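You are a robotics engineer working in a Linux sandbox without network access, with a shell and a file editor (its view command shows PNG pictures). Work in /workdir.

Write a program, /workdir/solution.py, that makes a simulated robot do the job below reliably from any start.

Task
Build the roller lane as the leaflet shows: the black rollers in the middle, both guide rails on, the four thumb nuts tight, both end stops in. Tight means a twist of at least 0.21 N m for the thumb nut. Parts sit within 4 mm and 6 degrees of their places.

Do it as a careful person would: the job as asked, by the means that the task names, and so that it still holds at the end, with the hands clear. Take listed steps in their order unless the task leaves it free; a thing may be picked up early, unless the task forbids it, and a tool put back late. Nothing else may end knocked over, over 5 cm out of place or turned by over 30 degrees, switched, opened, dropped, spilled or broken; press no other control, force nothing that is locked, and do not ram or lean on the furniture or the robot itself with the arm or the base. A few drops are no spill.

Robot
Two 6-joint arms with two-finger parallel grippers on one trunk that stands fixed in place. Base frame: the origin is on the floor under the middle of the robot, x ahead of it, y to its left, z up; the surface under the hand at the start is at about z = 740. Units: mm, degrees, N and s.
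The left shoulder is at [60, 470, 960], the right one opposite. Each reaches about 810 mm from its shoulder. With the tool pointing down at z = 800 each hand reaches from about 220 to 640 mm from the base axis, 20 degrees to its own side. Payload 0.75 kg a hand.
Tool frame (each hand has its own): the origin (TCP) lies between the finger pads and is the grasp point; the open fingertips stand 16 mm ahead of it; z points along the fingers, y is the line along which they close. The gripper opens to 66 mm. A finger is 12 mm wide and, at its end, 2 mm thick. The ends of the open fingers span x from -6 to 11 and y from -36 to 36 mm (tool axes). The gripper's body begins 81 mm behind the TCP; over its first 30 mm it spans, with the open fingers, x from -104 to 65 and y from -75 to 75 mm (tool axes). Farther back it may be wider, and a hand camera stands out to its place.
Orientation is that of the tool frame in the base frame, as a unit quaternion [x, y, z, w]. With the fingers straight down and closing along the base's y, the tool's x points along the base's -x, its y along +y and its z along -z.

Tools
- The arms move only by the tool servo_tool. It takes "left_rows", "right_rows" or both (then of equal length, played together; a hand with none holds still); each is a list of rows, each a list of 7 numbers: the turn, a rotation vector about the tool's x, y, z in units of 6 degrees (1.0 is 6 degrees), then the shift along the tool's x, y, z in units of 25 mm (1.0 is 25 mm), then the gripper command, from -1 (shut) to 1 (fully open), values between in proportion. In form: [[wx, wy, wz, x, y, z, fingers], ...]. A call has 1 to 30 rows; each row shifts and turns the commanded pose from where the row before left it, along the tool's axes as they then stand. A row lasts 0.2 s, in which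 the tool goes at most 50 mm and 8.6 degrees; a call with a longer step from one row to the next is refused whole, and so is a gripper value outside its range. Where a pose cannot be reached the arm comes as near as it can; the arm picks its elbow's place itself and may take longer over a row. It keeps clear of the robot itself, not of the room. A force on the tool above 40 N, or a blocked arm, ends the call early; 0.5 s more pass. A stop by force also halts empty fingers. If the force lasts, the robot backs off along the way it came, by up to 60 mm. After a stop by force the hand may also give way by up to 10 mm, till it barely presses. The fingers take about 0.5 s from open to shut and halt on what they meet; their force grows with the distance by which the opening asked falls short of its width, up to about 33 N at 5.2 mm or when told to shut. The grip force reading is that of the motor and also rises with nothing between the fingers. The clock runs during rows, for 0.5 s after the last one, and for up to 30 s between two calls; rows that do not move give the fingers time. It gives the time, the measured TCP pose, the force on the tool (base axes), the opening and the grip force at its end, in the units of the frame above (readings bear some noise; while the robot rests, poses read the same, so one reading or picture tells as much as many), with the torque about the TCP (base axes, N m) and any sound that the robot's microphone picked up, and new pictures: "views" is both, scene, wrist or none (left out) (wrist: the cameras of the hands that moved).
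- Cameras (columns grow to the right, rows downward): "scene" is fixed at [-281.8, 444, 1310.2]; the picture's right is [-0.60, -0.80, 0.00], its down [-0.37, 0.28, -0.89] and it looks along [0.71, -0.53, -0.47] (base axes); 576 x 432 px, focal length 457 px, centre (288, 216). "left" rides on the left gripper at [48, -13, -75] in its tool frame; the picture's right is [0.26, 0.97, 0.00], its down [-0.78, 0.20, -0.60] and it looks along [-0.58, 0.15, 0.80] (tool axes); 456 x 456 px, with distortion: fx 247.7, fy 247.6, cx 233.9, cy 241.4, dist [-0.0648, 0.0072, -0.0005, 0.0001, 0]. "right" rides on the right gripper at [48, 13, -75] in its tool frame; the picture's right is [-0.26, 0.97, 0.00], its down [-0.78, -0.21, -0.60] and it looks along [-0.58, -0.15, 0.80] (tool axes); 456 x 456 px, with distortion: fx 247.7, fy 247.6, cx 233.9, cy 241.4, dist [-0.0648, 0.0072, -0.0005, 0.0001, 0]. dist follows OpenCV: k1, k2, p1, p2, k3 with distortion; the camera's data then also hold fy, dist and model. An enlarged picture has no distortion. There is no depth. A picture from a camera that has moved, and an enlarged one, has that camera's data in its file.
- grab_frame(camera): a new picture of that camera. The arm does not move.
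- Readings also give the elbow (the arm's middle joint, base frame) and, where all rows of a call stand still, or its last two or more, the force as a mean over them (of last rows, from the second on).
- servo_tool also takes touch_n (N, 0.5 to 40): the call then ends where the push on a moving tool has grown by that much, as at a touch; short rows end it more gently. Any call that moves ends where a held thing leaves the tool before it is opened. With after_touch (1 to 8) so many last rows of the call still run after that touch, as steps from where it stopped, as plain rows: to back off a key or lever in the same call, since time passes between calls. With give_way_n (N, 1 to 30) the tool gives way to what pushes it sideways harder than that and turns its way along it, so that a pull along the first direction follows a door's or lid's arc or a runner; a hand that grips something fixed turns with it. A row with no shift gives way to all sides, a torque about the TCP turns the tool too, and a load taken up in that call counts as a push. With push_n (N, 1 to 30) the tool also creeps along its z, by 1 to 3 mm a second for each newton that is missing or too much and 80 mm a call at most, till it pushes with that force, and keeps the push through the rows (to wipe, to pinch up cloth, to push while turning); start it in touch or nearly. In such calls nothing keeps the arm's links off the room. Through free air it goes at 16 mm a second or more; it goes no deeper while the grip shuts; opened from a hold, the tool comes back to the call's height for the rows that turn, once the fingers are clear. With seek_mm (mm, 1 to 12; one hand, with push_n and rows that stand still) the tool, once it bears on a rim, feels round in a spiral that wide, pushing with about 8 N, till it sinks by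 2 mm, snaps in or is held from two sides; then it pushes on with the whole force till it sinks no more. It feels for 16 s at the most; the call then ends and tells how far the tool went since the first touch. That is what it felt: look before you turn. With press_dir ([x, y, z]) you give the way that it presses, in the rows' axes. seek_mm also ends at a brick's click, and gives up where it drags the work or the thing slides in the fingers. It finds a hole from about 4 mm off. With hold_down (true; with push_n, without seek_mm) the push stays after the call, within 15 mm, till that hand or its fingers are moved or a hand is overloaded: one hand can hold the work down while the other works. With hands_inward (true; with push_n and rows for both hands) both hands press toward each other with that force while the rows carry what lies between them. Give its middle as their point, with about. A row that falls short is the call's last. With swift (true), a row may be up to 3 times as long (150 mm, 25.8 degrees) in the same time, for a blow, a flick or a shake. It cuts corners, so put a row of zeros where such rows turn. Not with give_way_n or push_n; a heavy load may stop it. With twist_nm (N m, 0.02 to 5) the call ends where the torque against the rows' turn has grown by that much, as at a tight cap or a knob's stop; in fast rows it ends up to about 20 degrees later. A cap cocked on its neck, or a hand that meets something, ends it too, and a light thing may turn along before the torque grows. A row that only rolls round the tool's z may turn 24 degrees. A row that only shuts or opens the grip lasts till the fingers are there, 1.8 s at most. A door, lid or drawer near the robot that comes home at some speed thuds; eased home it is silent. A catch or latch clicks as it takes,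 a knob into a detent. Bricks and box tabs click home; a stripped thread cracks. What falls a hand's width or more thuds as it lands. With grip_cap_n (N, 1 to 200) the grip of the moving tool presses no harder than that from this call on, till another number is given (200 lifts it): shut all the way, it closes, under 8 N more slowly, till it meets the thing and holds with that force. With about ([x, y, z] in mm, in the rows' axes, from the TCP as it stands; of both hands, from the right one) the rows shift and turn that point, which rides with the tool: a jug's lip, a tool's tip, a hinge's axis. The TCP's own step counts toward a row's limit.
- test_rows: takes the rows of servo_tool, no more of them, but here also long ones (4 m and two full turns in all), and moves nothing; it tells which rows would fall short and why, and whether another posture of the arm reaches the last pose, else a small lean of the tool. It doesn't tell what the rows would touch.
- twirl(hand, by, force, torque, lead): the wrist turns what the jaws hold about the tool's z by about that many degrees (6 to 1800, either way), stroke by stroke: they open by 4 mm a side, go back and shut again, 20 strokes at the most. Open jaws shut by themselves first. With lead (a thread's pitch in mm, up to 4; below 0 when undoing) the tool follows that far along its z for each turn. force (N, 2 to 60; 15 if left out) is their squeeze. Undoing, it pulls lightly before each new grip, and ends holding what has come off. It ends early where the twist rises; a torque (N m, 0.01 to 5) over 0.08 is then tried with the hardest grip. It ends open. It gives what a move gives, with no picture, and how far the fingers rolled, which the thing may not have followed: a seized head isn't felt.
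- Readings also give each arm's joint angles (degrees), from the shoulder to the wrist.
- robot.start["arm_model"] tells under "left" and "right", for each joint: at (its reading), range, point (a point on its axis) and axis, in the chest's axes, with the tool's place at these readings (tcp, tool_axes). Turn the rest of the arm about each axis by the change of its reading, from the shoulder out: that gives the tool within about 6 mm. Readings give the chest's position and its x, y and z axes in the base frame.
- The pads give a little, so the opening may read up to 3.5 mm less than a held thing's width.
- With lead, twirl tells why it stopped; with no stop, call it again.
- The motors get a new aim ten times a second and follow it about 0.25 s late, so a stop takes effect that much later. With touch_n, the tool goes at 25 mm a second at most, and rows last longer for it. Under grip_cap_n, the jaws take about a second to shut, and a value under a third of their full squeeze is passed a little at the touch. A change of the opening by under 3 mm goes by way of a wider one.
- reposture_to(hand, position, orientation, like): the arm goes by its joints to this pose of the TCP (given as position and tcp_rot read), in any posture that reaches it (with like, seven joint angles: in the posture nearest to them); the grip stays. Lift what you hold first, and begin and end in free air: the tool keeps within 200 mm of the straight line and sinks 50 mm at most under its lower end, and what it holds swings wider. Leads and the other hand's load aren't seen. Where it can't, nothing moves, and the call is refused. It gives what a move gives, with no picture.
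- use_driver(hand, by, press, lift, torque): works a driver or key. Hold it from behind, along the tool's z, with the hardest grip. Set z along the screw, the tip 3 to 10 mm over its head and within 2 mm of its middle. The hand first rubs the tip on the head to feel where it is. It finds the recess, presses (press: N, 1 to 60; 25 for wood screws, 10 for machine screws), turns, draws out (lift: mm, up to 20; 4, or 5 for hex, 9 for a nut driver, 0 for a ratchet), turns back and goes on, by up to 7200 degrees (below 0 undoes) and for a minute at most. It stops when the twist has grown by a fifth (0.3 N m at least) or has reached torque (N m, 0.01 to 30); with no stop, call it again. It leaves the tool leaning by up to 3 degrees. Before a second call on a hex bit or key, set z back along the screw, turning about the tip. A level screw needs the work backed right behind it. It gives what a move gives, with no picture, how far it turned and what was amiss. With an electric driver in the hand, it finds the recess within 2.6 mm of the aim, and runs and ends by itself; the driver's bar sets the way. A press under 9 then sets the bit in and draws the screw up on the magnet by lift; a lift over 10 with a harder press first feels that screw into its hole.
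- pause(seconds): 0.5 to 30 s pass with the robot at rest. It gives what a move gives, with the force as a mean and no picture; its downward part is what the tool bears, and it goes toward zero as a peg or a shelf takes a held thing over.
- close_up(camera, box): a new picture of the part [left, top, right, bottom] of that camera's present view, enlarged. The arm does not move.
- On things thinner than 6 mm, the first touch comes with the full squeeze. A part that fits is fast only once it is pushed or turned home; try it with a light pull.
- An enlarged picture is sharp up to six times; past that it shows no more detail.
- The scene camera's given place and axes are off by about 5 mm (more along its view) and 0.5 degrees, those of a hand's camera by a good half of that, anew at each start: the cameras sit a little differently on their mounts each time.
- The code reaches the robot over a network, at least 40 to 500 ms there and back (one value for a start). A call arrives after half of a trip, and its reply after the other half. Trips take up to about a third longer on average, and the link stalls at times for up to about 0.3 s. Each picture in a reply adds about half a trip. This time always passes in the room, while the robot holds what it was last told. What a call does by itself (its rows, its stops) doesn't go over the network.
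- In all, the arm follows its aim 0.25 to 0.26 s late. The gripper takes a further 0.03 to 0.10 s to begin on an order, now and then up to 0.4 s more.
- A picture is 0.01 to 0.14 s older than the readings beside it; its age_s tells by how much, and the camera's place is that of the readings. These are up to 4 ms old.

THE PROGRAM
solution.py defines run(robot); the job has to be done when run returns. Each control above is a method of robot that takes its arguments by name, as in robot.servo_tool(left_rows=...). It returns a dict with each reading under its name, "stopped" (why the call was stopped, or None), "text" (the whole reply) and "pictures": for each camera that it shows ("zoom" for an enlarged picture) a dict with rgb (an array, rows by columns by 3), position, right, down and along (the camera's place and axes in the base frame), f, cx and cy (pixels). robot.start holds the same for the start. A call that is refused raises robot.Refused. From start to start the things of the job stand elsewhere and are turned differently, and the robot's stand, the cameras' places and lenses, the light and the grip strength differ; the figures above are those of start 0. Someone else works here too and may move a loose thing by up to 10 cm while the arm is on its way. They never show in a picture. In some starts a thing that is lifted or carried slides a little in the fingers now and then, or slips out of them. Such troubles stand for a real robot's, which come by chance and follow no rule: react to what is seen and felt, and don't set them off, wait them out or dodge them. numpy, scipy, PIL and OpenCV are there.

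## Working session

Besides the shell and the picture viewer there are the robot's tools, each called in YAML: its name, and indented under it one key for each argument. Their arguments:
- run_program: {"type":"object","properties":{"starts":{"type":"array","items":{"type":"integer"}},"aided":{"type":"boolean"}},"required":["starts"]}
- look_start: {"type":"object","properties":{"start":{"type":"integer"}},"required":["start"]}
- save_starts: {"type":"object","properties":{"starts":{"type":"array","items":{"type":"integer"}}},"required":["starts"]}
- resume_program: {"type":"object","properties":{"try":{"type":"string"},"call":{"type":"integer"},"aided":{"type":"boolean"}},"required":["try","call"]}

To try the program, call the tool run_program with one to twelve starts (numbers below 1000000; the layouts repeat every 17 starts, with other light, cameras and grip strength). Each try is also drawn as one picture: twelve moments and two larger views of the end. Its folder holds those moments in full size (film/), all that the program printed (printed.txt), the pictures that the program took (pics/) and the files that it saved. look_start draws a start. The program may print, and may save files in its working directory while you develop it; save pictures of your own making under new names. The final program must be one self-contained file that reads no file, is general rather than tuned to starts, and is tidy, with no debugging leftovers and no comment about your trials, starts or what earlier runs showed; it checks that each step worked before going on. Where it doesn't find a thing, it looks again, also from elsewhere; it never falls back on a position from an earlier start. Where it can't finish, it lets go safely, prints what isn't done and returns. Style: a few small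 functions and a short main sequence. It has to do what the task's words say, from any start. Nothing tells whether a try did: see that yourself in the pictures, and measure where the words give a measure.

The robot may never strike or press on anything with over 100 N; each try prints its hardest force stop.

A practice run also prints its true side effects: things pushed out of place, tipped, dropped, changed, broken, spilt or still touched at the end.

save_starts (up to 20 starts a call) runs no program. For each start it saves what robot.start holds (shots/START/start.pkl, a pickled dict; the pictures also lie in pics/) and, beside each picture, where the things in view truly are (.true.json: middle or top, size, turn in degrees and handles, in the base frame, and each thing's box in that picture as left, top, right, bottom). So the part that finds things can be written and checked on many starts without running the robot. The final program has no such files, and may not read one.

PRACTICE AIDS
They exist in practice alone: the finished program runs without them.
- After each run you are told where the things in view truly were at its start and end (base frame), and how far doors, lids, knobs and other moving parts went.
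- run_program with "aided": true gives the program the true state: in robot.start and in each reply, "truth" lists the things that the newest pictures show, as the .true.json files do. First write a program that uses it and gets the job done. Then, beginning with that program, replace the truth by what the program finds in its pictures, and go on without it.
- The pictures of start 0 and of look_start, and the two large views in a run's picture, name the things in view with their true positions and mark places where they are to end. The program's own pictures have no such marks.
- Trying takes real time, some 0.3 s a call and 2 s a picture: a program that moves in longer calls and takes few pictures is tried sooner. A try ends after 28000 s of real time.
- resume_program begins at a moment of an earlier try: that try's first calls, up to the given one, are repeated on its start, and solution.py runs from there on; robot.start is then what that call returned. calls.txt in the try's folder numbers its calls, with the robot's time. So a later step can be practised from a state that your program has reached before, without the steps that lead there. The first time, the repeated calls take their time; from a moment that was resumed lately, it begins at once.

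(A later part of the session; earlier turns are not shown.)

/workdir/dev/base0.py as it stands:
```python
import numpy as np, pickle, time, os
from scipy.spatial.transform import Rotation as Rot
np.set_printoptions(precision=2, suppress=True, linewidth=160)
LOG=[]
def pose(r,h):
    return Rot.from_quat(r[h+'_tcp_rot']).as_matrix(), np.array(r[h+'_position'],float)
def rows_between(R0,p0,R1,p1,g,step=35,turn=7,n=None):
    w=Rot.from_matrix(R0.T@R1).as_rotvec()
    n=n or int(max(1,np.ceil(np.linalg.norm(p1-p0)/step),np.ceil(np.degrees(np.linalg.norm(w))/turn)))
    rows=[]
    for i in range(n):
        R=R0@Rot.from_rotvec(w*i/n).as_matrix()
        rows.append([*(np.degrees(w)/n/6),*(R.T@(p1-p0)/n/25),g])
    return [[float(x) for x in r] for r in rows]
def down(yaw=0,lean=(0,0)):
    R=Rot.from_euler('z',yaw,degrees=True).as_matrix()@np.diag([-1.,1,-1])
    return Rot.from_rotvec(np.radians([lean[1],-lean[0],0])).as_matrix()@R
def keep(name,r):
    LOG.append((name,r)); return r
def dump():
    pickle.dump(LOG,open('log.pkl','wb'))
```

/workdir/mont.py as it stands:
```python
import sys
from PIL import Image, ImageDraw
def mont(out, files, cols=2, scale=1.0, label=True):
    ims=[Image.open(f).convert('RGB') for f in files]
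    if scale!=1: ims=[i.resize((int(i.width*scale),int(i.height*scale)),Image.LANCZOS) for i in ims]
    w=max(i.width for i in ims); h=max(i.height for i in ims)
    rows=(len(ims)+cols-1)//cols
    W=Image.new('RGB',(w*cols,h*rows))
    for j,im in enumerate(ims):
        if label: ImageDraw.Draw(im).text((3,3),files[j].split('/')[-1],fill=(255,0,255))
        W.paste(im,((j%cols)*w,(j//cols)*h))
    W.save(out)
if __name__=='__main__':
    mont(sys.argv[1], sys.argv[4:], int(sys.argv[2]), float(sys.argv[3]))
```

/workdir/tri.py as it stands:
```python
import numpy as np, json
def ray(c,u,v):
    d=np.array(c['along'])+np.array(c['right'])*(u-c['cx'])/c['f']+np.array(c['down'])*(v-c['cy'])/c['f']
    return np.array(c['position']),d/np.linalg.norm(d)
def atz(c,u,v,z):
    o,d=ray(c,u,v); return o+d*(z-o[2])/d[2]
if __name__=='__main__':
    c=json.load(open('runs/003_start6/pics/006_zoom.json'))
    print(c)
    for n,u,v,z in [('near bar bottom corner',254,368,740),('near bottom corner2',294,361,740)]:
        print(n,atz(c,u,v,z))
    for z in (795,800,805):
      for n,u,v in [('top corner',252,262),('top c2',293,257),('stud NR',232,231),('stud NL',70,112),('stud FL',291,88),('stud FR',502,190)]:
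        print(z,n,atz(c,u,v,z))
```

View /workdir/pics/a.png

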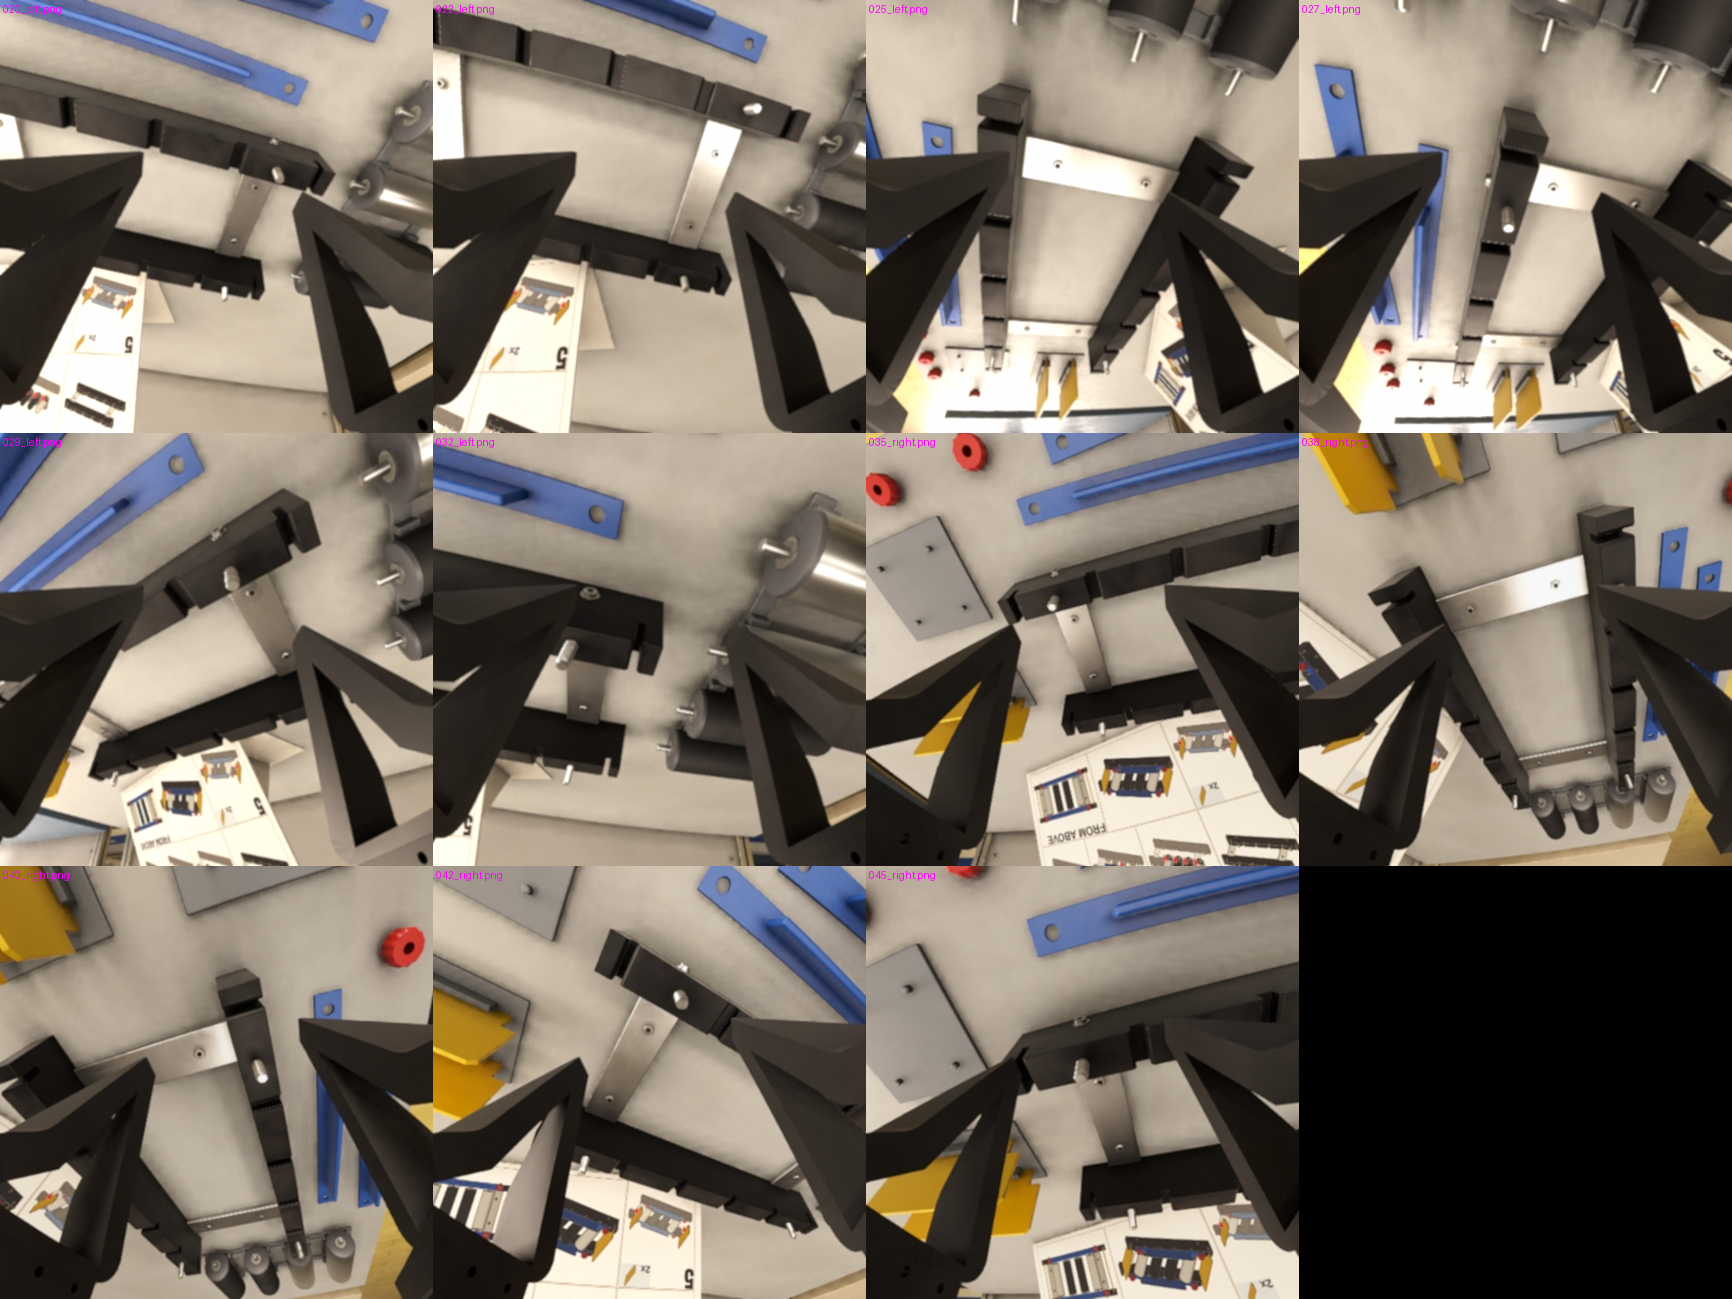

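```bash
cd /workdir && cat >> dev/base0.py <<'EOF'
def down(yaw=0,lean=(0,0)):
    R=Rot.from_euler('z',yaw,degrees=True).as_matrix()@np.diag([-1.,1,-1])
    return Rot.from_rotvec(np.radians([lean[1],-lean[0],0])).as_matrix()@R
class Bot:
    def __init__(s,robot):
        s.r=robot; s.last=robot.start; s.cmd={h:pose(s.last,h) for h in ('left','right')}; s.g={'left':1,'right':1}
    def go(s,h,R,p,g=None,quiet=False,**kw):
        p=np.array(p,float)
        if g is not None: s.g[h]=g
        rows=rows_between(*s.cmd[h],R,p,s.g[h])+[[0,0,0,0,0,0,s.g[h]]]*2
        while rows:
            r=s.r.servo_tool(**{h+'_rows':rows[:30]},**kw); rows=rows[30:]
        s.cmd[h]=(R,p); s.last=r
        Rm,pm=pose(r,h)
        if not quiet: print('go',h,p,'err',pm-p,np.degrees(Rot.from_matrix(Rm@R.T).as_rotvec()),r['stopped'],r[h+'_wrist_force'],r[h+'_joint angles'],r['t'])
        return r
    def snap(s,cam,name='pic'):
        r=s.r.grab_frame(camera=cam); LOG.append((name,cam,dict(s.last,pictures=None),r['pictures'][cam])); return r['pictures'][cam]
    def zoom(s,cam,box,name='zoom'):
        r=s.r.close_up(camera=cam,box=[float(b) for b in box]); LOG.append((name,cam,dict(s.last,pictures=None),r['pictures']['zoom'])); return r['pictures']['zoom']
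    def zoom_at(s,cam,c,P,half,name='zoom'):
        d=np.array(P)-c['position']; z=d@c['along']; u=c['cx']+c['f']*(d@c['right'])/z; v=c['cy']+c['f']*(d@c['down'])/z
        k=half*c['f']/z; H,W=c['rgb'].shape[:2]
        return s.zoom(cam,[max(0,u-k),max(0,v-k),min(W,u+k),min(H,v+k)],name)
EOF
cat dev/base0.py > solution.py; cat >> solution.py <<'EOF'
def run(robot):
    b=Bot(robot); c=robot.start['pictures']['scene']
    b.go('left',down(0),[350,350,1000])
    P=np.array([400,-250,900.])
    v=P+[0,0,60]-c['position']; v/=np.linalg.norm(v)
    z=np.array([0,0,-1.]); z-=v*(z@v); z/=np.linalg.norm(z)
    R=np.stack([np.cross(v,z),v,z],1)
    for ang,g in [(0,1),(90,1),(90,-1),(-90,0)]:
        R1=R@Rot.from_euler('z',ang,degrees=True).as_matrix()
        b.go('right',R1,P,g)
        b.zoom_at('scene',c,P-z*90,125,'grip'); b.zoom_at('scene',c,P-z*25,55,'finger')
        b.snap('right')
    b.go('right',down(0),[400,-250,950],1)
    for g in (1,0.5,0,-0.5,-0.85,-1):
        b.go('right',down(0),[330,-480,860],g); b.go('right',down(0),[330,-480,860],g); b.snap('right','fing'); print(b.last['right_opening'])
    b.zoom('right',[150,110,330,290],'fingz')
    dump()
EOF
```

```text
(no output)
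```

run_program:
  starts: [6]

```text
start 6: the program ran to its end; ended at 47 s after 37 calls; force stops 0; side effects: none; picture: runs/005_start6/film.png
truly, at the start (base frame, mm): short steel roller middle [328.0, 385.0, 771.0], turned -180.0 degrees; short rubber roller middle [484.0, 385.0, 771.0], turned -180.0 degrees; short rubber roller middle [562.0, 385.0, 771.0], turned -180.0 degrees; short steel roller middle [406.0, 385.0, 771.0], turned -180.0 degrees; guide rail middle [284.0, 92.0, 758.0], turned 97.0 degrees; guide rail middle [350.0, 75.0, 758.0], turned -91.0 degrees; end stop middle [502.0, -290.0, 786.0], turned 0.0 degrees; end stop middle [558.0, -290.0, 786.0], turned 0.0 degrees; thumb nut middle [296.0, -297.0, 750.0], turned 84.0 degrees; thumb nut middle [321.0, -148.0, 749.0], turned 40.0 degrees; thumb nut middle [273.0, -223.0, 749.0], turned 177.0 degrees; thumb nut middle [379.0, -387.0, 749.0], turned -133.0 degrees
truly, at the end (base frame, mm): short steel roller middle [328.0, 385.0, 771.0], turned -180.0 degrees; short rubber roller middle [484.0, 385.0, 771.0], turned -180.0 degrees; short rubber roller middle [562.0, 385.0, 771.0], turned -180.0 degrees; short steel roller middle [406.0, 385.0, 771.0], turned -180.0 degrees; guide rail middle [284.0, 92.0, 758.0], turned 97.0 degrees; guide rail middle [350.0, 75.0, 758.0], turned -91.0 degrees; end stop middle [502.0, -290.0, 786.0], turned 0.0 degrees; end stop middle [558.0, -290.0, 786.0], turned 0.0 degrees; thumb nut middle [296.0, -297.0, 750.0], turned 84.0 degrees; thumb nut middle [321.0, -148.0, 749.0], turned 40.0 degrees; thumb nut middle [273.0, -223.0, 749.0], turned 177.0 degrees; thumb nut middle [379.0, -387.0, 749.0], turned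 -133.0 degrees
350. 1000.] err [ 2.5  0.8 -5.8] [0.11 0.92 0.11] None [6.9, -3.7, 1.0] [22.0, -6.1, 0.0, 109.7, 0.2, 77.3, 22.0] 2.1
go right [ 400. -250.  900.] err [-3.7  1.1 -8.2] [0.1  1.19 0.44] None [6.4, 5.9, -1.4] [35.3, 21.5, 0.0, 93.9, -4.0, 74.5, 63.9] 4.7
go right [ 400. -250.  900.] err [-2.5  0.4 -6.8] [0.07 1.11 0.3 ] None [3.2, 1.9, -1.3] [35.1, 21.4, 0.0, 93.8, -4.1, 74.5, 153.9] 9.9
go right [ 400. -250.  900.] err [-2.4  0.6 -6.1] [0.13 1.   0.14] None [0.0, 0.6, -2.9] [35.1, 21.3, 0.0, 93.8, -4.1, 74.5, 154.1] 12.9
go right [ 400. -250.  900.] err [-1.   0.7 -3.3] [ 0.18  0.59 -0.5 ] None [3.4, 0.6, -0.5] [35.1, 21.2, 0.0, 93.4, -4.2, 74.9, -25.3] 20.6
go right [ 400. -250.  950.] err [-0.8  0.2 -7. ] [-0.23  1.15  0.34] None [8.6, 5.2, -0.2] [32.8, 12.7, 0.0, 96.2, 0.5, 72.2, 32.3] 24.9
go right [ 330. -480.  860.] err [ 1.6  4.1 -3.4] [ 1.38  0.46 -0.11] None [5.8, 0.1, 0.3] [-2.2, -1.1, 0.0, 134.1, 1.7, 47.4, -3.3] 27.7
go right [ 330. -480.  860.] err [ 1.4  4.  -3.4] [ 1.38  0.46 -0.11] None [4.9, 1.3, 0.1] [-2.2, -1.1, 0.0, 134.2, 1.7, 47.4, -3.3] 29.1
66.0
go right [ 330. -480.  860.] err [ 1.2  4.  -3.5] [ 1.38  0.46 -0.11] None [2.6, 0.4, -1.4] [-2.2, -1.1, 0.0, 134.2, 1.7, 47.4, -3.3] 31.1
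go right [ 330. -480.  860.] err [ 1.2  3.9 -3.5] [ 1.38  0.46 -0.11] None [1.9, -0.7, -0.4] [-2.2, -1.2, 0.0, 134.2, 1.7, 47.4, -3.3] 32.5
50.1
go right [ 330. -480.  860.] err [ 1.1  3.9 -3.4] [ 1.38  0.46 -0.11] None [2.3, 0.7, -1.6] [-2.2, -1.2, 0.0, 134.2, 1.7, 47.4, -3.3] 34.5
go right [ 330. -480.  860.] err [ 1.1  3.8 -3.4] [ 1.38  0.46 -0.11] None [2.4, 0.4, -0.2] [-2.2, -1.2, 0.0, 134.3, 1.7, 47.4, -3.3] 35.9
33.0
go right [ 330. -480.  860.] err [ 0.9  3.6 -3.5] [ 1.38  0.46 -0.11] None [1.4, 0.0, -0.5] [-2.3, -1.2, 0.0, 134.3, 1.7, 47.4, -3.3] 38.0
go right [ 330. -480.  860.] err [ 0.9  3.6 -3.5] [ 1.38  0.46 -0.11] None [1.4, 0.3, -1.1] [-2.3, -1.2, 0.0, 134.3, 1.7, 47.4, -3.3] 39.3
17.0
go right [ 330. -480.  860.] err [ 0.9  3.6 -3.4] [ 1.26  0.34 -0.11] None [0.4, -0.6, -1.8] [-2.3, -1.2, 0.0, 134.3, 1.7, 47.4, -3.4] 41.4
go right [ 330. -480.  860.] err [ 0.9  3.6 -3.4] [ 1.26  0.34 -0.11] None [1.4, -0.4, -1.0] [-2.3, -1.2, 0.0, 134.3, 1.7, 47.4, -3.4] 42.8
4.0
go right [ 330. -480.  860.] err [ 0.9  3.6 -3.3] [ 1.26  0.34 -0.11] None [1.6, 0.6, 0.7] [-2.3, -1.2, 0.0, 134.3, 1.7, 47.4, -3.4] 44.6
go right [ 330. -480.  860.] err [ 0.9  3.6 -3.3] [ 1.26  0.34 -0.11] None [2.1, 1.5, -0.9] [-2.3, -1.3, 0.0, 134.3, 1.7, 47.4, -3.4] 46.1
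0.0
```

```bash
cd /workdir && ls runs/005_start6/pics | grep png | tr '\n' ' '; Z=($(ls runs/005_start6/pics/*zoom.png)); python3 mont.py pics/a.png 3 1 ${Z[0]} ${Z[1]} ${Z[2]} ${Z[3]} ${Z[4]} ${Z[5]} ${Z[6]} ${Z[7]} ${Z[8]}; python3 mont.py pics/b.png 4 0.9 $(ls runs/005_start6/pics/*right.png | tail -8)
```

```text
000_left.png 000_right.png 000_scene.png 003_zoom.png 005_zoom.png 006_right.png 008_zoom.png 009_zoom.png 011_right.png 013_zoom.png 014_zoom.png 015_right.png 018_zoom.png 019_zoom.png 020_right.png 025_right.png 028_right.png 032_right.png 035_right.png 039_right.png 042_right.png 043_zoom.png 
```

View /workdir/pics/a.png

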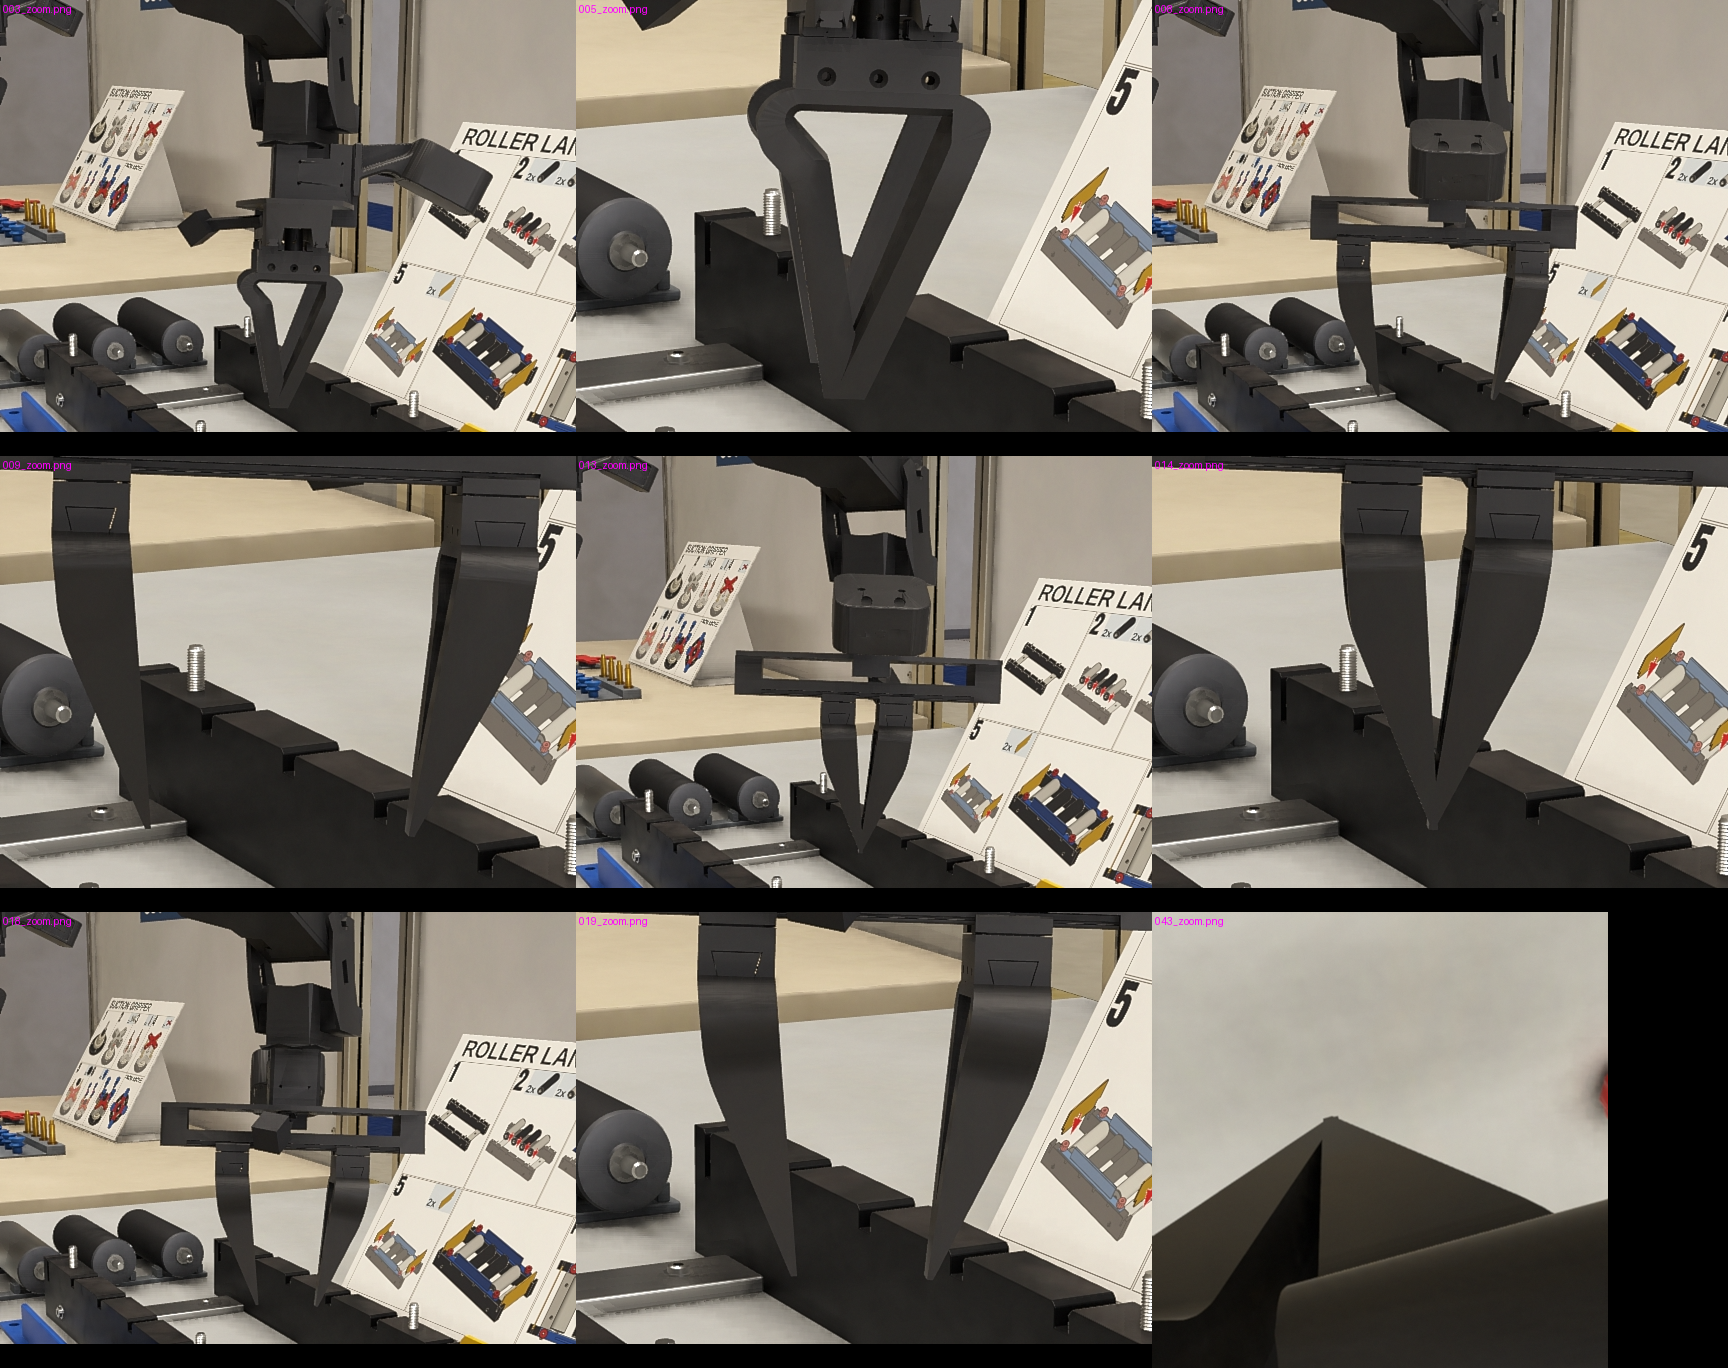

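View /workdir/pics/b.png

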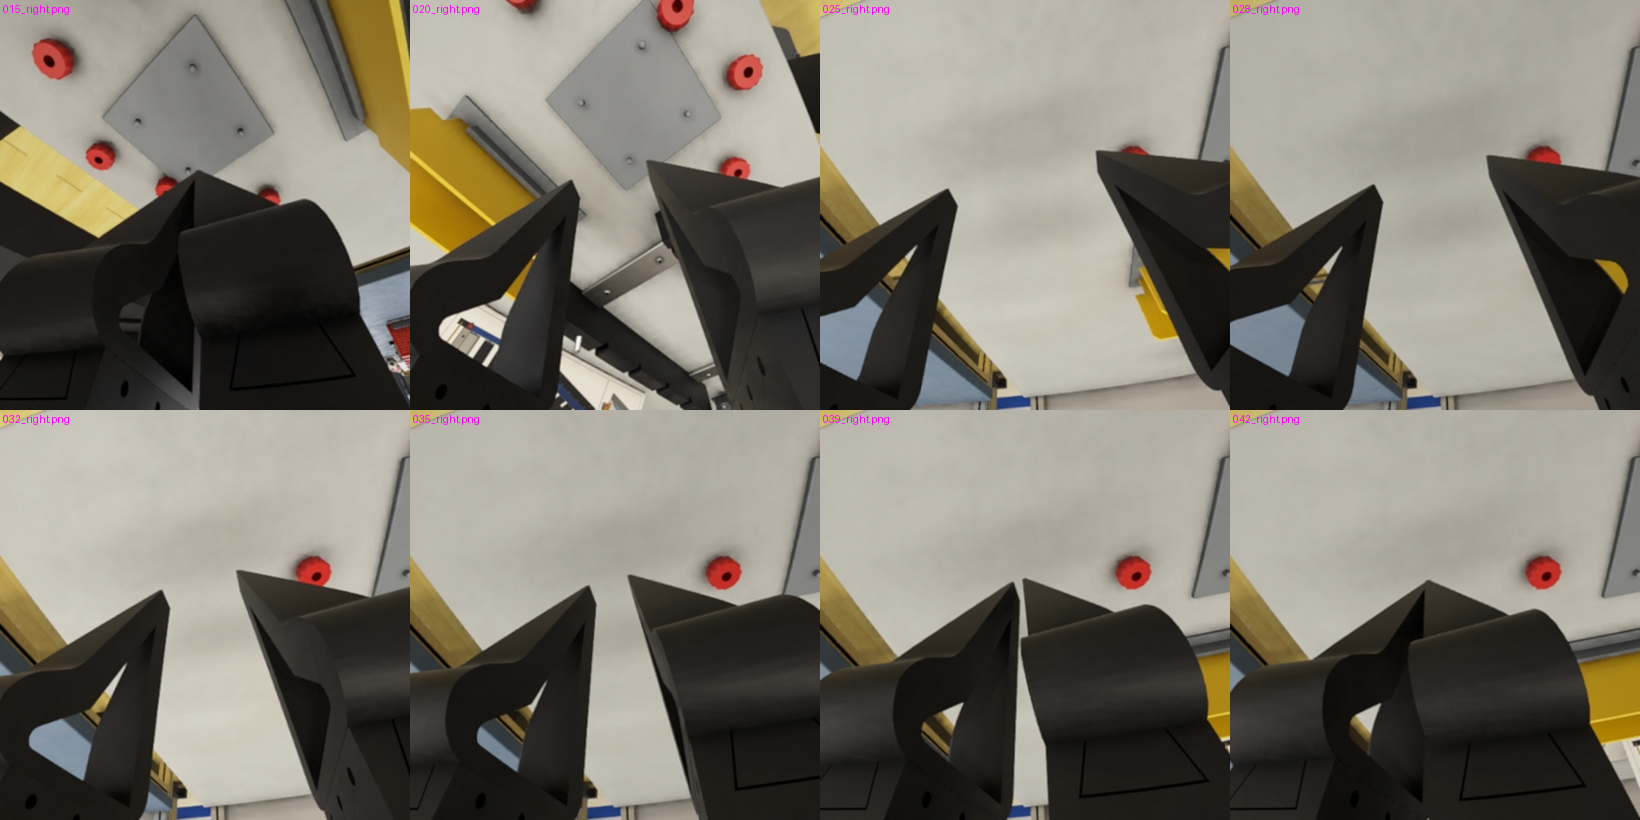

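```bash
cd /workdir && cat > /tmp/m.py <<'EOF'
import sys; sys.path.insert(0,'/workdir')
from tri import *
np.set_printoptions(precision=1,suppress=True)
def atp(c,u,v,ax,val):
    o,d=ray(c,u,v); return o+d*(val-o[ax])/d[ax]
L=lambda n: json.load(open(f'runs/003_start6/pics/{n}_zoom.json'))
c=L('007')
A=atz(c,297,411,740); print('corner',A, atz(c,372,397,740))
for n,u,v in [('top',296,228),('slot a',281,222),('slot b',271,208),('slot bot',276,281),('notch4 bot',181,166),('notch4 a',187,152),('notch4 b',174,140),('notch3 bot',104,108),('notch2 bot',49,66),('hex',222,300)]:
    print(n,atp(c,u,v,0,A[0]))
for n,u,v in [('stud base',263,168),('stud top',261,110)]: print(n,atp(c,u,v,0,A[0]+12))
print('cross',atz(c,372,352,740),atz(c,372,329,748),atz(c,372,272,748),atz(c,387,291,750))
c=L('006')
for n,u,v in [('NR',232,231),('NL',70,112),('FL',291,88),('FR',502,190),('NLcorner',36,103),('FLcorner',249,76)]: print(n,atz(c,u,v,802))
print('cross L',atz(c,286,168,740),atz(c,275,149,748), 'far bar inner bottom', atz(c,249,140,740),atz(c,400,225,740))
c=L('008')
print('holder',[atz(c,u,v,740) for u,v in [(44,242),(290,415),(492,358)]])
P=atp(c,322,375,2,745); print(P)
for n,u,v in [('tab bot',316,376),('tab top',317,321),('ear',343,334),('top r',353,196),('top r2',343,179),('top l',89,46),('ear l',79,168),('tab l',94,177)]: print(n,atp(c,u,v,0,P[0]-2))
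print('wall',[atp(c,u,v,0,P[0]-8.5) for u,v in [(100,218),(100,247),(276,328),(276,366)]])
c=L('009')
print('plate',[atz(c,u,v,746) for u,v in [(117,166),(371,113),(512,231),(227,302)]],'pins',[atz(c,u,v,746) for u,v in [(193,176),(346,143),(426,214),(263,253)]])
c=L('011')
print('rail',[atz(c,u,v,744) for u,v in [(28,125),(82,117),(332,388),(401,373),(66,131),(349,364),(333,365),(365,363),(297,318)]])
print('fin',[atz(c,u,v,776) for u,v in [(93,83),(292,229)]])
c=L('012')
print('rack',[atz(c,u,v,740) for u,v in [(70,294),(531,240),(38,253)]], [atz(c,u,v,771) for u,v in [(127,244),(378,218),(495,205),(133,246),(503,206)]])
EOF
python3 /tmp/m.py
```

```text
corner [ 401.2 -142.4  740. ] [ 426.9 -143.4  740. ]
top [ 401.2 -143.4  801.3]
slot a [ 401.2 -132.1  799.6]
slot b [ 401.2 -124.5  801.8]
slot bot [ 401.2 -127.5  778.4]
notch4 bot [401.2 -48.7 792.9]
notch4 a [401.2 -54.5 799.6]
notch4 b [401.2 -42.9 800.5]
notch3 bot [401.2  25.9 792.7]
notch2 bot [401.2  86.2 792.8]
hex [401.2 -82.7 756.2]
stud base [413.2 -91.  803.1]
stud top [413.2 -90.1 822.7]
cross [ 443.1 -110.3  740. ] [ 443.3 -110.   748. ] [466.3 -62.8 748. ] [460.7 -86.  750. ]
NR [413.2 -90.1 802. ]
NL [416.6 220.6 802. ]
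FL [599.1 215.6 802. ]
FR [595.3 -94.  802. ]
NLcorner [402.  259.8 802. ]
FLcorner [586.9 270.6 802. ]
cross L [587.8 202.3 740. ] [592.  231.7 748. ] far bar inner bottom [596.6 293.8 740. ] [597.5  35.8 740. ]
holder [array([ 490.6, -197.1,  740. ]), array([ 490.8, -369.4,  740. ]), array([ 589.3, -370.4,  740. ])]
[ 514.7 -358.1  745. ]
tab bot [ 512.7 -357.1  744.6]
tab top [ 512.7 -355.7  766.7]
ear [ 512.7 -370.3  768. ]
top r [ 512.7 -370.6  822.7]
top r2 [ 512.7 -364.8  827.2]
top l [ 512.7 -195.6  828.8]
ear l [ 512.7 -190.2  769.1]
tab l [ 512.7 -202.6  769.2]
wall [array([ 506.2, -218.1,  756.6]), array([ 506.2, -218.8,  743.1]), array([ 506.2, -340.3,  758.4]), array([ 506.2, -341.6,  743. ])]
plate [array([ 311.9, -190.7,  746. ]), array([ 432.8, -192.4,  746. ]), array([ 430.4, -315.2,  746. ]), array([ 309.7, -313.2,  746. ])] pins [array([ 337., -214.,  746.]), array([ 408.5, -215. ,  746. ]), array([ 407.3, -287.6,  746. ]), array([ 336.2, -286.6,  746. ])]
rail [array([263.4, 282.6, 744. ]), array([286.4, 284. , 744. ]), array([298.3, -58.2, 744. ]), array([322. , -56.3, 744. ]), array([276.2, 266.3, 744. ]), array([309., -41., 744.]), array([304.1, -39.4, 744. ]), array([314. , -42.6, 744. ]), array([305. ,   7.7, 744. ])]
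fin [array([281.1, 223. , 776. ]), array([305.5,   9.4, 776. ])]
rack [array([305.2, 354.4, 740. ]), array([611.1, 345.2, 740. ]), array([306.2, 463. , 740. ])] [array([338.9, 340.6, 771. ]), array([498.2, 332.9, 771. ]), array([579.3, 331.3, 771. ]), array([341.1, 334.1, 771. ]), array([582.9, 326.3, 771. ])]
```

```bash
cd /workdir && cat dev/base0.py > solution.py; cat >> solution.py <<'EOF'
def run(robot):
    t0=time.time()
    b=Bot(robot); c=robot.start['pictures']['scene']
    T={t['name']:t for t in robot.start['truth']}
    r1=min((t for t in robot.start['truth'] if 'roller' in t['name']),key=lambda t:t['centre'][0])['centre']
    C=np.array([r1[0]+177,r1[1]-320,740.])
    b.go('right',down(0),[330,-380,1000])
    def view(h,yaw,lean,p,zooms=()):
        b.go(h,down(yaw,lean),C+p,quiet=True); c=b.snap(h)
        for P,half in zooms: b.zoom_at(h,c,C+P,half)
    view('left',0,(0,0),[-110,320,140],[([-100,320,30],110)])
    view('left',-90,(0,0),[-60,420,120],[([-100,390,30],60)])
    view('left',90,(0,0),[-60,240,130],[([-100,250,30],60)])
    view('left',-20,(0,0),[-130,170,130],[([-88,160,60],55)])
    view('left',-20,(0,0),[-40,170,150],[([-88,160,60],55)])
    view('left',-90,(0,0),[-20,190,150])
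    view('left',-30,(10,0),[-10,100,180])
    view('left',0,(0,0),[-140,50,230])
    b.go('left',down(0),[330,380,1000])
    view('right',0,(0,0),[-140,-50,230])
    view('right',20,(0,0),[-130,-170,130],[([-88,-160,60],55)])
    view('right',90,(0,0),[-20,-190,170])
    view('right',0,(0,0),[-120,-350,150],[([-130,-350,0],80)])
    view('right',0,(0,0),[20,-355,170],[([25,-355,40],110)])
    view('right',90,(0,0),[25,-440,170],[([25,-420,30],70)])
    for P,h in [([-100,320,30],170),([0,0,30],240),([25,-355,40],110),([-130,-350,0],120),([-88,153,60],60),([-88,-153,60],60),([88,153,60],60),([88,-153,60],60),([-190,0,10],190)]: b.zoom_at('scene',c,C+P,h)
    LOG.append(('truth',robot.start['truth']))
    print('wall',time.time()-t0)
    dump()
EOF
```

```text
(no output)
```

run_program:
  starts: [9,11,12]
  aided: true

```text
start 9: the program ran to its end; ended at 52 s after 48 calls; force stops 0; side effects: none; picture: runs/006_start9/film.png
truly, at the start (base frame, mm): short steel roller middle [328.0, 285.0, 771.0], turned 180.0 degrees; short rubber roller middle [484.0, 285.0, 771.0], turned 180.0 degrees; short rubber roller middle [562.0, 285.0, 771.0], turned 180.0 degrees; short steel roller middle [406.0, 285.0, 771.0], turned 180.0 degrees; guide rail middle [279.0, 3.0, 758.0], turned -87.0 degrees; guide rail middle [337.0, -10.0, 758.0], turned -93.0 degrees; end stop middle [502.0, -390.0, 786.0], turned 0.0 degrees; end stop middle [558.0, -390.0, 786.0], turned 0.0 degrees; thumb nut middle [346.0, -328.0, 756.0], turned -37.0 degrees; thumb nut middle [308.0, -244.0, 749.0], turned -171.0 degrees; thumb nut middle [268.0, -366.0, 749.0], turned 80.0 degrees; thumb nut middle [261.0, -310.0, 749.0], turned -4.0 degrees
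truly, at the end (base frame, mm): short steel roller middle [328.0, 285.0, 771.0], turned 180.0 degrees; short rubber roller middle [484.0, 285.0, 771.0], turned 180.0 degrees; short rubber roller middle [562.0, 285.0, 771.0], turned 180.0 degrees; short steel roller middle [406.0, 285.0, 771.0], turned 180.0 degrees; guide rail middle [279.0, 3.0, 758.0], turned -87.0 degrees; guide rail middle [337.0, -10.0, 758.0], turned -93.0 degrees; end stop middle [502.0, -390.0, 786.0], turned 0.0 degrees; end stop middle [558.0, -390.0, 786.0], turned 0.0 degrees; thumb nut middle [346.0, -328.0, 756.0], turned -37.0 degrees; thumb nut middle [308.0, -244.0, 749.0], turned -171.0 degrees; thumb nut middle [268.0, -366.0, 749.0], turned 80.0 degrees; thumb nut middle [261.0, -310.0, 749.0], turned -4.0 degrees
go right [ 330. -380. 1000.] err [ 0.7  0.5 -2.7] [-0.11  0.8   0.11] None [6.3, 3.1, 1.0] [18.4, -11.9, 0.0, 115.2, 0.2, 77.6, 18.2] 2.4
go left [ 330.  380. 1000.] err [ 2.3 -0.7 -1.4] [-0.34  0.23 -0.23] None [7.7, -1.8, 1.1] [18.1, -12.2, 0.0, 115.1, 0.5, 77.1, 17.8] 32.7
wall 68.10046601295471

start 11: the program ran to its end; ended at 52 s after 48 calls; force stops 0; side effects: none; picture: runs/006_start11/film.png
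truly, at the start (base frame, mm): short steel roller middle [328.0, 285.0, 771.0], turned 180.0 degrees; short rubber roller middle [484.0, 285.0, 771.0], turned 180.0 degrees; short rubber roller middle [562.0, 285.0, 771.0], turned 180.0 degrees; short steel roller middle [406.0, 285.0, 771.0], turned 180.0 degrees; guide rail middle [278.0, -35.0, 758.0], turned -92.0 degrees; guide rail middle [341.0, -44.0, 758.0], turned -87.0 degrees; end stop middle [502.0, -390.0, 786.0], turned 0.0 degrees; end stop middle [558.0, -390.0, 786.0], turned 0.0 degrees; thumb nut middle [381.0, -522.0, 749.0], turned -143.0 degrees; thumb nut middle [362.0, -358.0, 755.0], turned -4.0 degrees; thumb nut middle [277.0, -366.0, 749.0], turned -161.0 degrees; thumb nut middle [295.0, -253.0, 749.0], turned -42.0 degrees
truly, at the end (base frame, mm): short steel roller middle [328.0, 285.0, 771.0], turned 180.0 degrees; short rubber roller middle [484.0, 285.0, 771.0], turned 180.0 degrees; short rubber roller middle [562.0, 285.0, 771.0], turned 180.0 degrees; short steel roller middle [406.0, 285.0, 771.0], turned 180.0 degrees; guide rail middle [278.0, -35.0, 758.0], turned -92.0 degrees; guide rail middle [341.0, -44.0, 758.0], turned -87.0 degrees; end stop middle [502.0, -390.0, 786.0], turned 0.0 degrees; end stop middle [558.0, -390.0, 786.0], turned 0.0 degrees; thumb nut middle [381.0, -522.0, 749.0], turned -143.0 degrees; thumb nut middle [277.0, -366.0, 749.0], turned -161.0 degrees
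go right [ 330. -380. 1000.] err [ 0.   1.6 -1.5] [-0.34  0.8  -0.23] None [6.9, 2.5, 1.8] [18.8, -12.1, 0.0, 115.0, 0.0, 77.9, 18.9] 2.0
go left [ 330.  380. 1000.] err [ 0.3  0.  -2.7] [-0.46  0.69  0.  ] None [8.5, -2.7, 0.3] [18.0, -12.2, 0.0, 115.4, 0.7, 77.4, 17.8] 32.9
wall 69.96001839637756

start 12: the program ran to its end; ended at 57 s after 48 calls; force stops 0; side effects: none; picture: runs/006_start12/film.png
truly, at the start (base frame, mm): short steel roller middle [278.0, 335.0, 771.0], turned -180.0 degrees; short rubber roller middle [434.0, 335.0, 771.0], turned -180.0 degrees; short rubber roller middle [512.0, 335.0, 771.0], turned -180.0 degrees; short steel roller middle [356.0, 335.0, 771.0], turned -180.0 degrees; guide rail middle [236.0, 5.0, 758.0], turned -86.0 degrees; guide rail middle [298.0, 39.0, 758.0], turned -90.0 degrees; end stop middle [452.0, -340.0, 786.0], turned 0.0 degrees; end stop middle [508.0, -340.0, 786.0], turned 0.0 degrees; thumb nut middle [281.0, -201.0, 749.0], turned 89.0 degrees; thumb nut middle [461.0, -27.0, 749.0], turned -153.0 degrees; thumb nut middle [346.0, -435.0, 749.0], turned -132.0 degrees; thumb nut middle [398.0, -210.0, 749.0], turned 89.0 degrees; leaflet middle [716.0, -118.0, 873.0], turned -99.0 degrees
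truly, at the end (base frame, mm): short steel roller middle [278.0, 335.0, 771.0], turned -180.0 degrees; short rubber roller middle [434.0, 335.0, 771.0], turned -180.0 degrees; short rubber roller middle [512.0, 335.0, 771.0], turned -180.0 degrees; short steel roller middle [356.0, 335.0, 771.0], turned -180.0 degrees; guide rail middle [236.0, 5.0, 758.0], turned -86.0 degrees; guide rail middle [298.0, 39.0, 758.0], turned -90.0 degrees; end stop middle [452.0, -340.0, 786.0], turned 0.0 degrees; end stop middle [508.0, -340.0, 786.0], turned 0.0 degrees; thumb nut middle [281.0, -201.0, 749.0], turned 89.0 degrees; thumb nut middle [461.0, -27.0, 749.0], turned -153.0 degrees; thumb nut middle [346.0, -435.0, 749.0], turned -132.0 degrees; thumb nut middle [398.0, -210.0, 749.0], turned 89.0 degrees; leaflet middle [716.0, -118.0, 873.0], turned -99.0 degrees
go right [ 330. -380. 1000.] err [ 2.2  0.6 -2. ] [0.34 0.34 0.  ] None [6.7, 2.9, 0.8] [18.2, -12.1, 0.0, 115.2, 0.4, 77.2, 18.1] 2.9
go left [ 330.  380. 1000.] err [ 2.3 -1.6 -0.3] [ 0.    0.11 -0.23] None [5.7, -2.8, 0.2] [18.6, -12.1, 0.0, 114.9, 0.0, 77.3, 18.4] 35.1
wall 71.67008638381958
```

```bash
cd /workdir; ls runs; grep wall runs/*/printed.txt
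```

```text
002_start1
003_start6
004_start7
005_start6
006_start11
006_start12
006_start9
runs/006_start11/printed.txt:wall 69.96001839637756
runs/006_start12/printed.txt:wall 71.67008638381958
runs/006_start9/printed.txt:wall 68.10046601295471
```

```bash
cd /workdir && F=($(ls runs/006_start9/pics/*.png | grep -v 000_)); python3 mont.py pics/a.png 4 1 ${F[@]:0:12}; python3 mont.py pics/b.png 4 1 ${F[@]:15:8}
```

```text
(no output)
```

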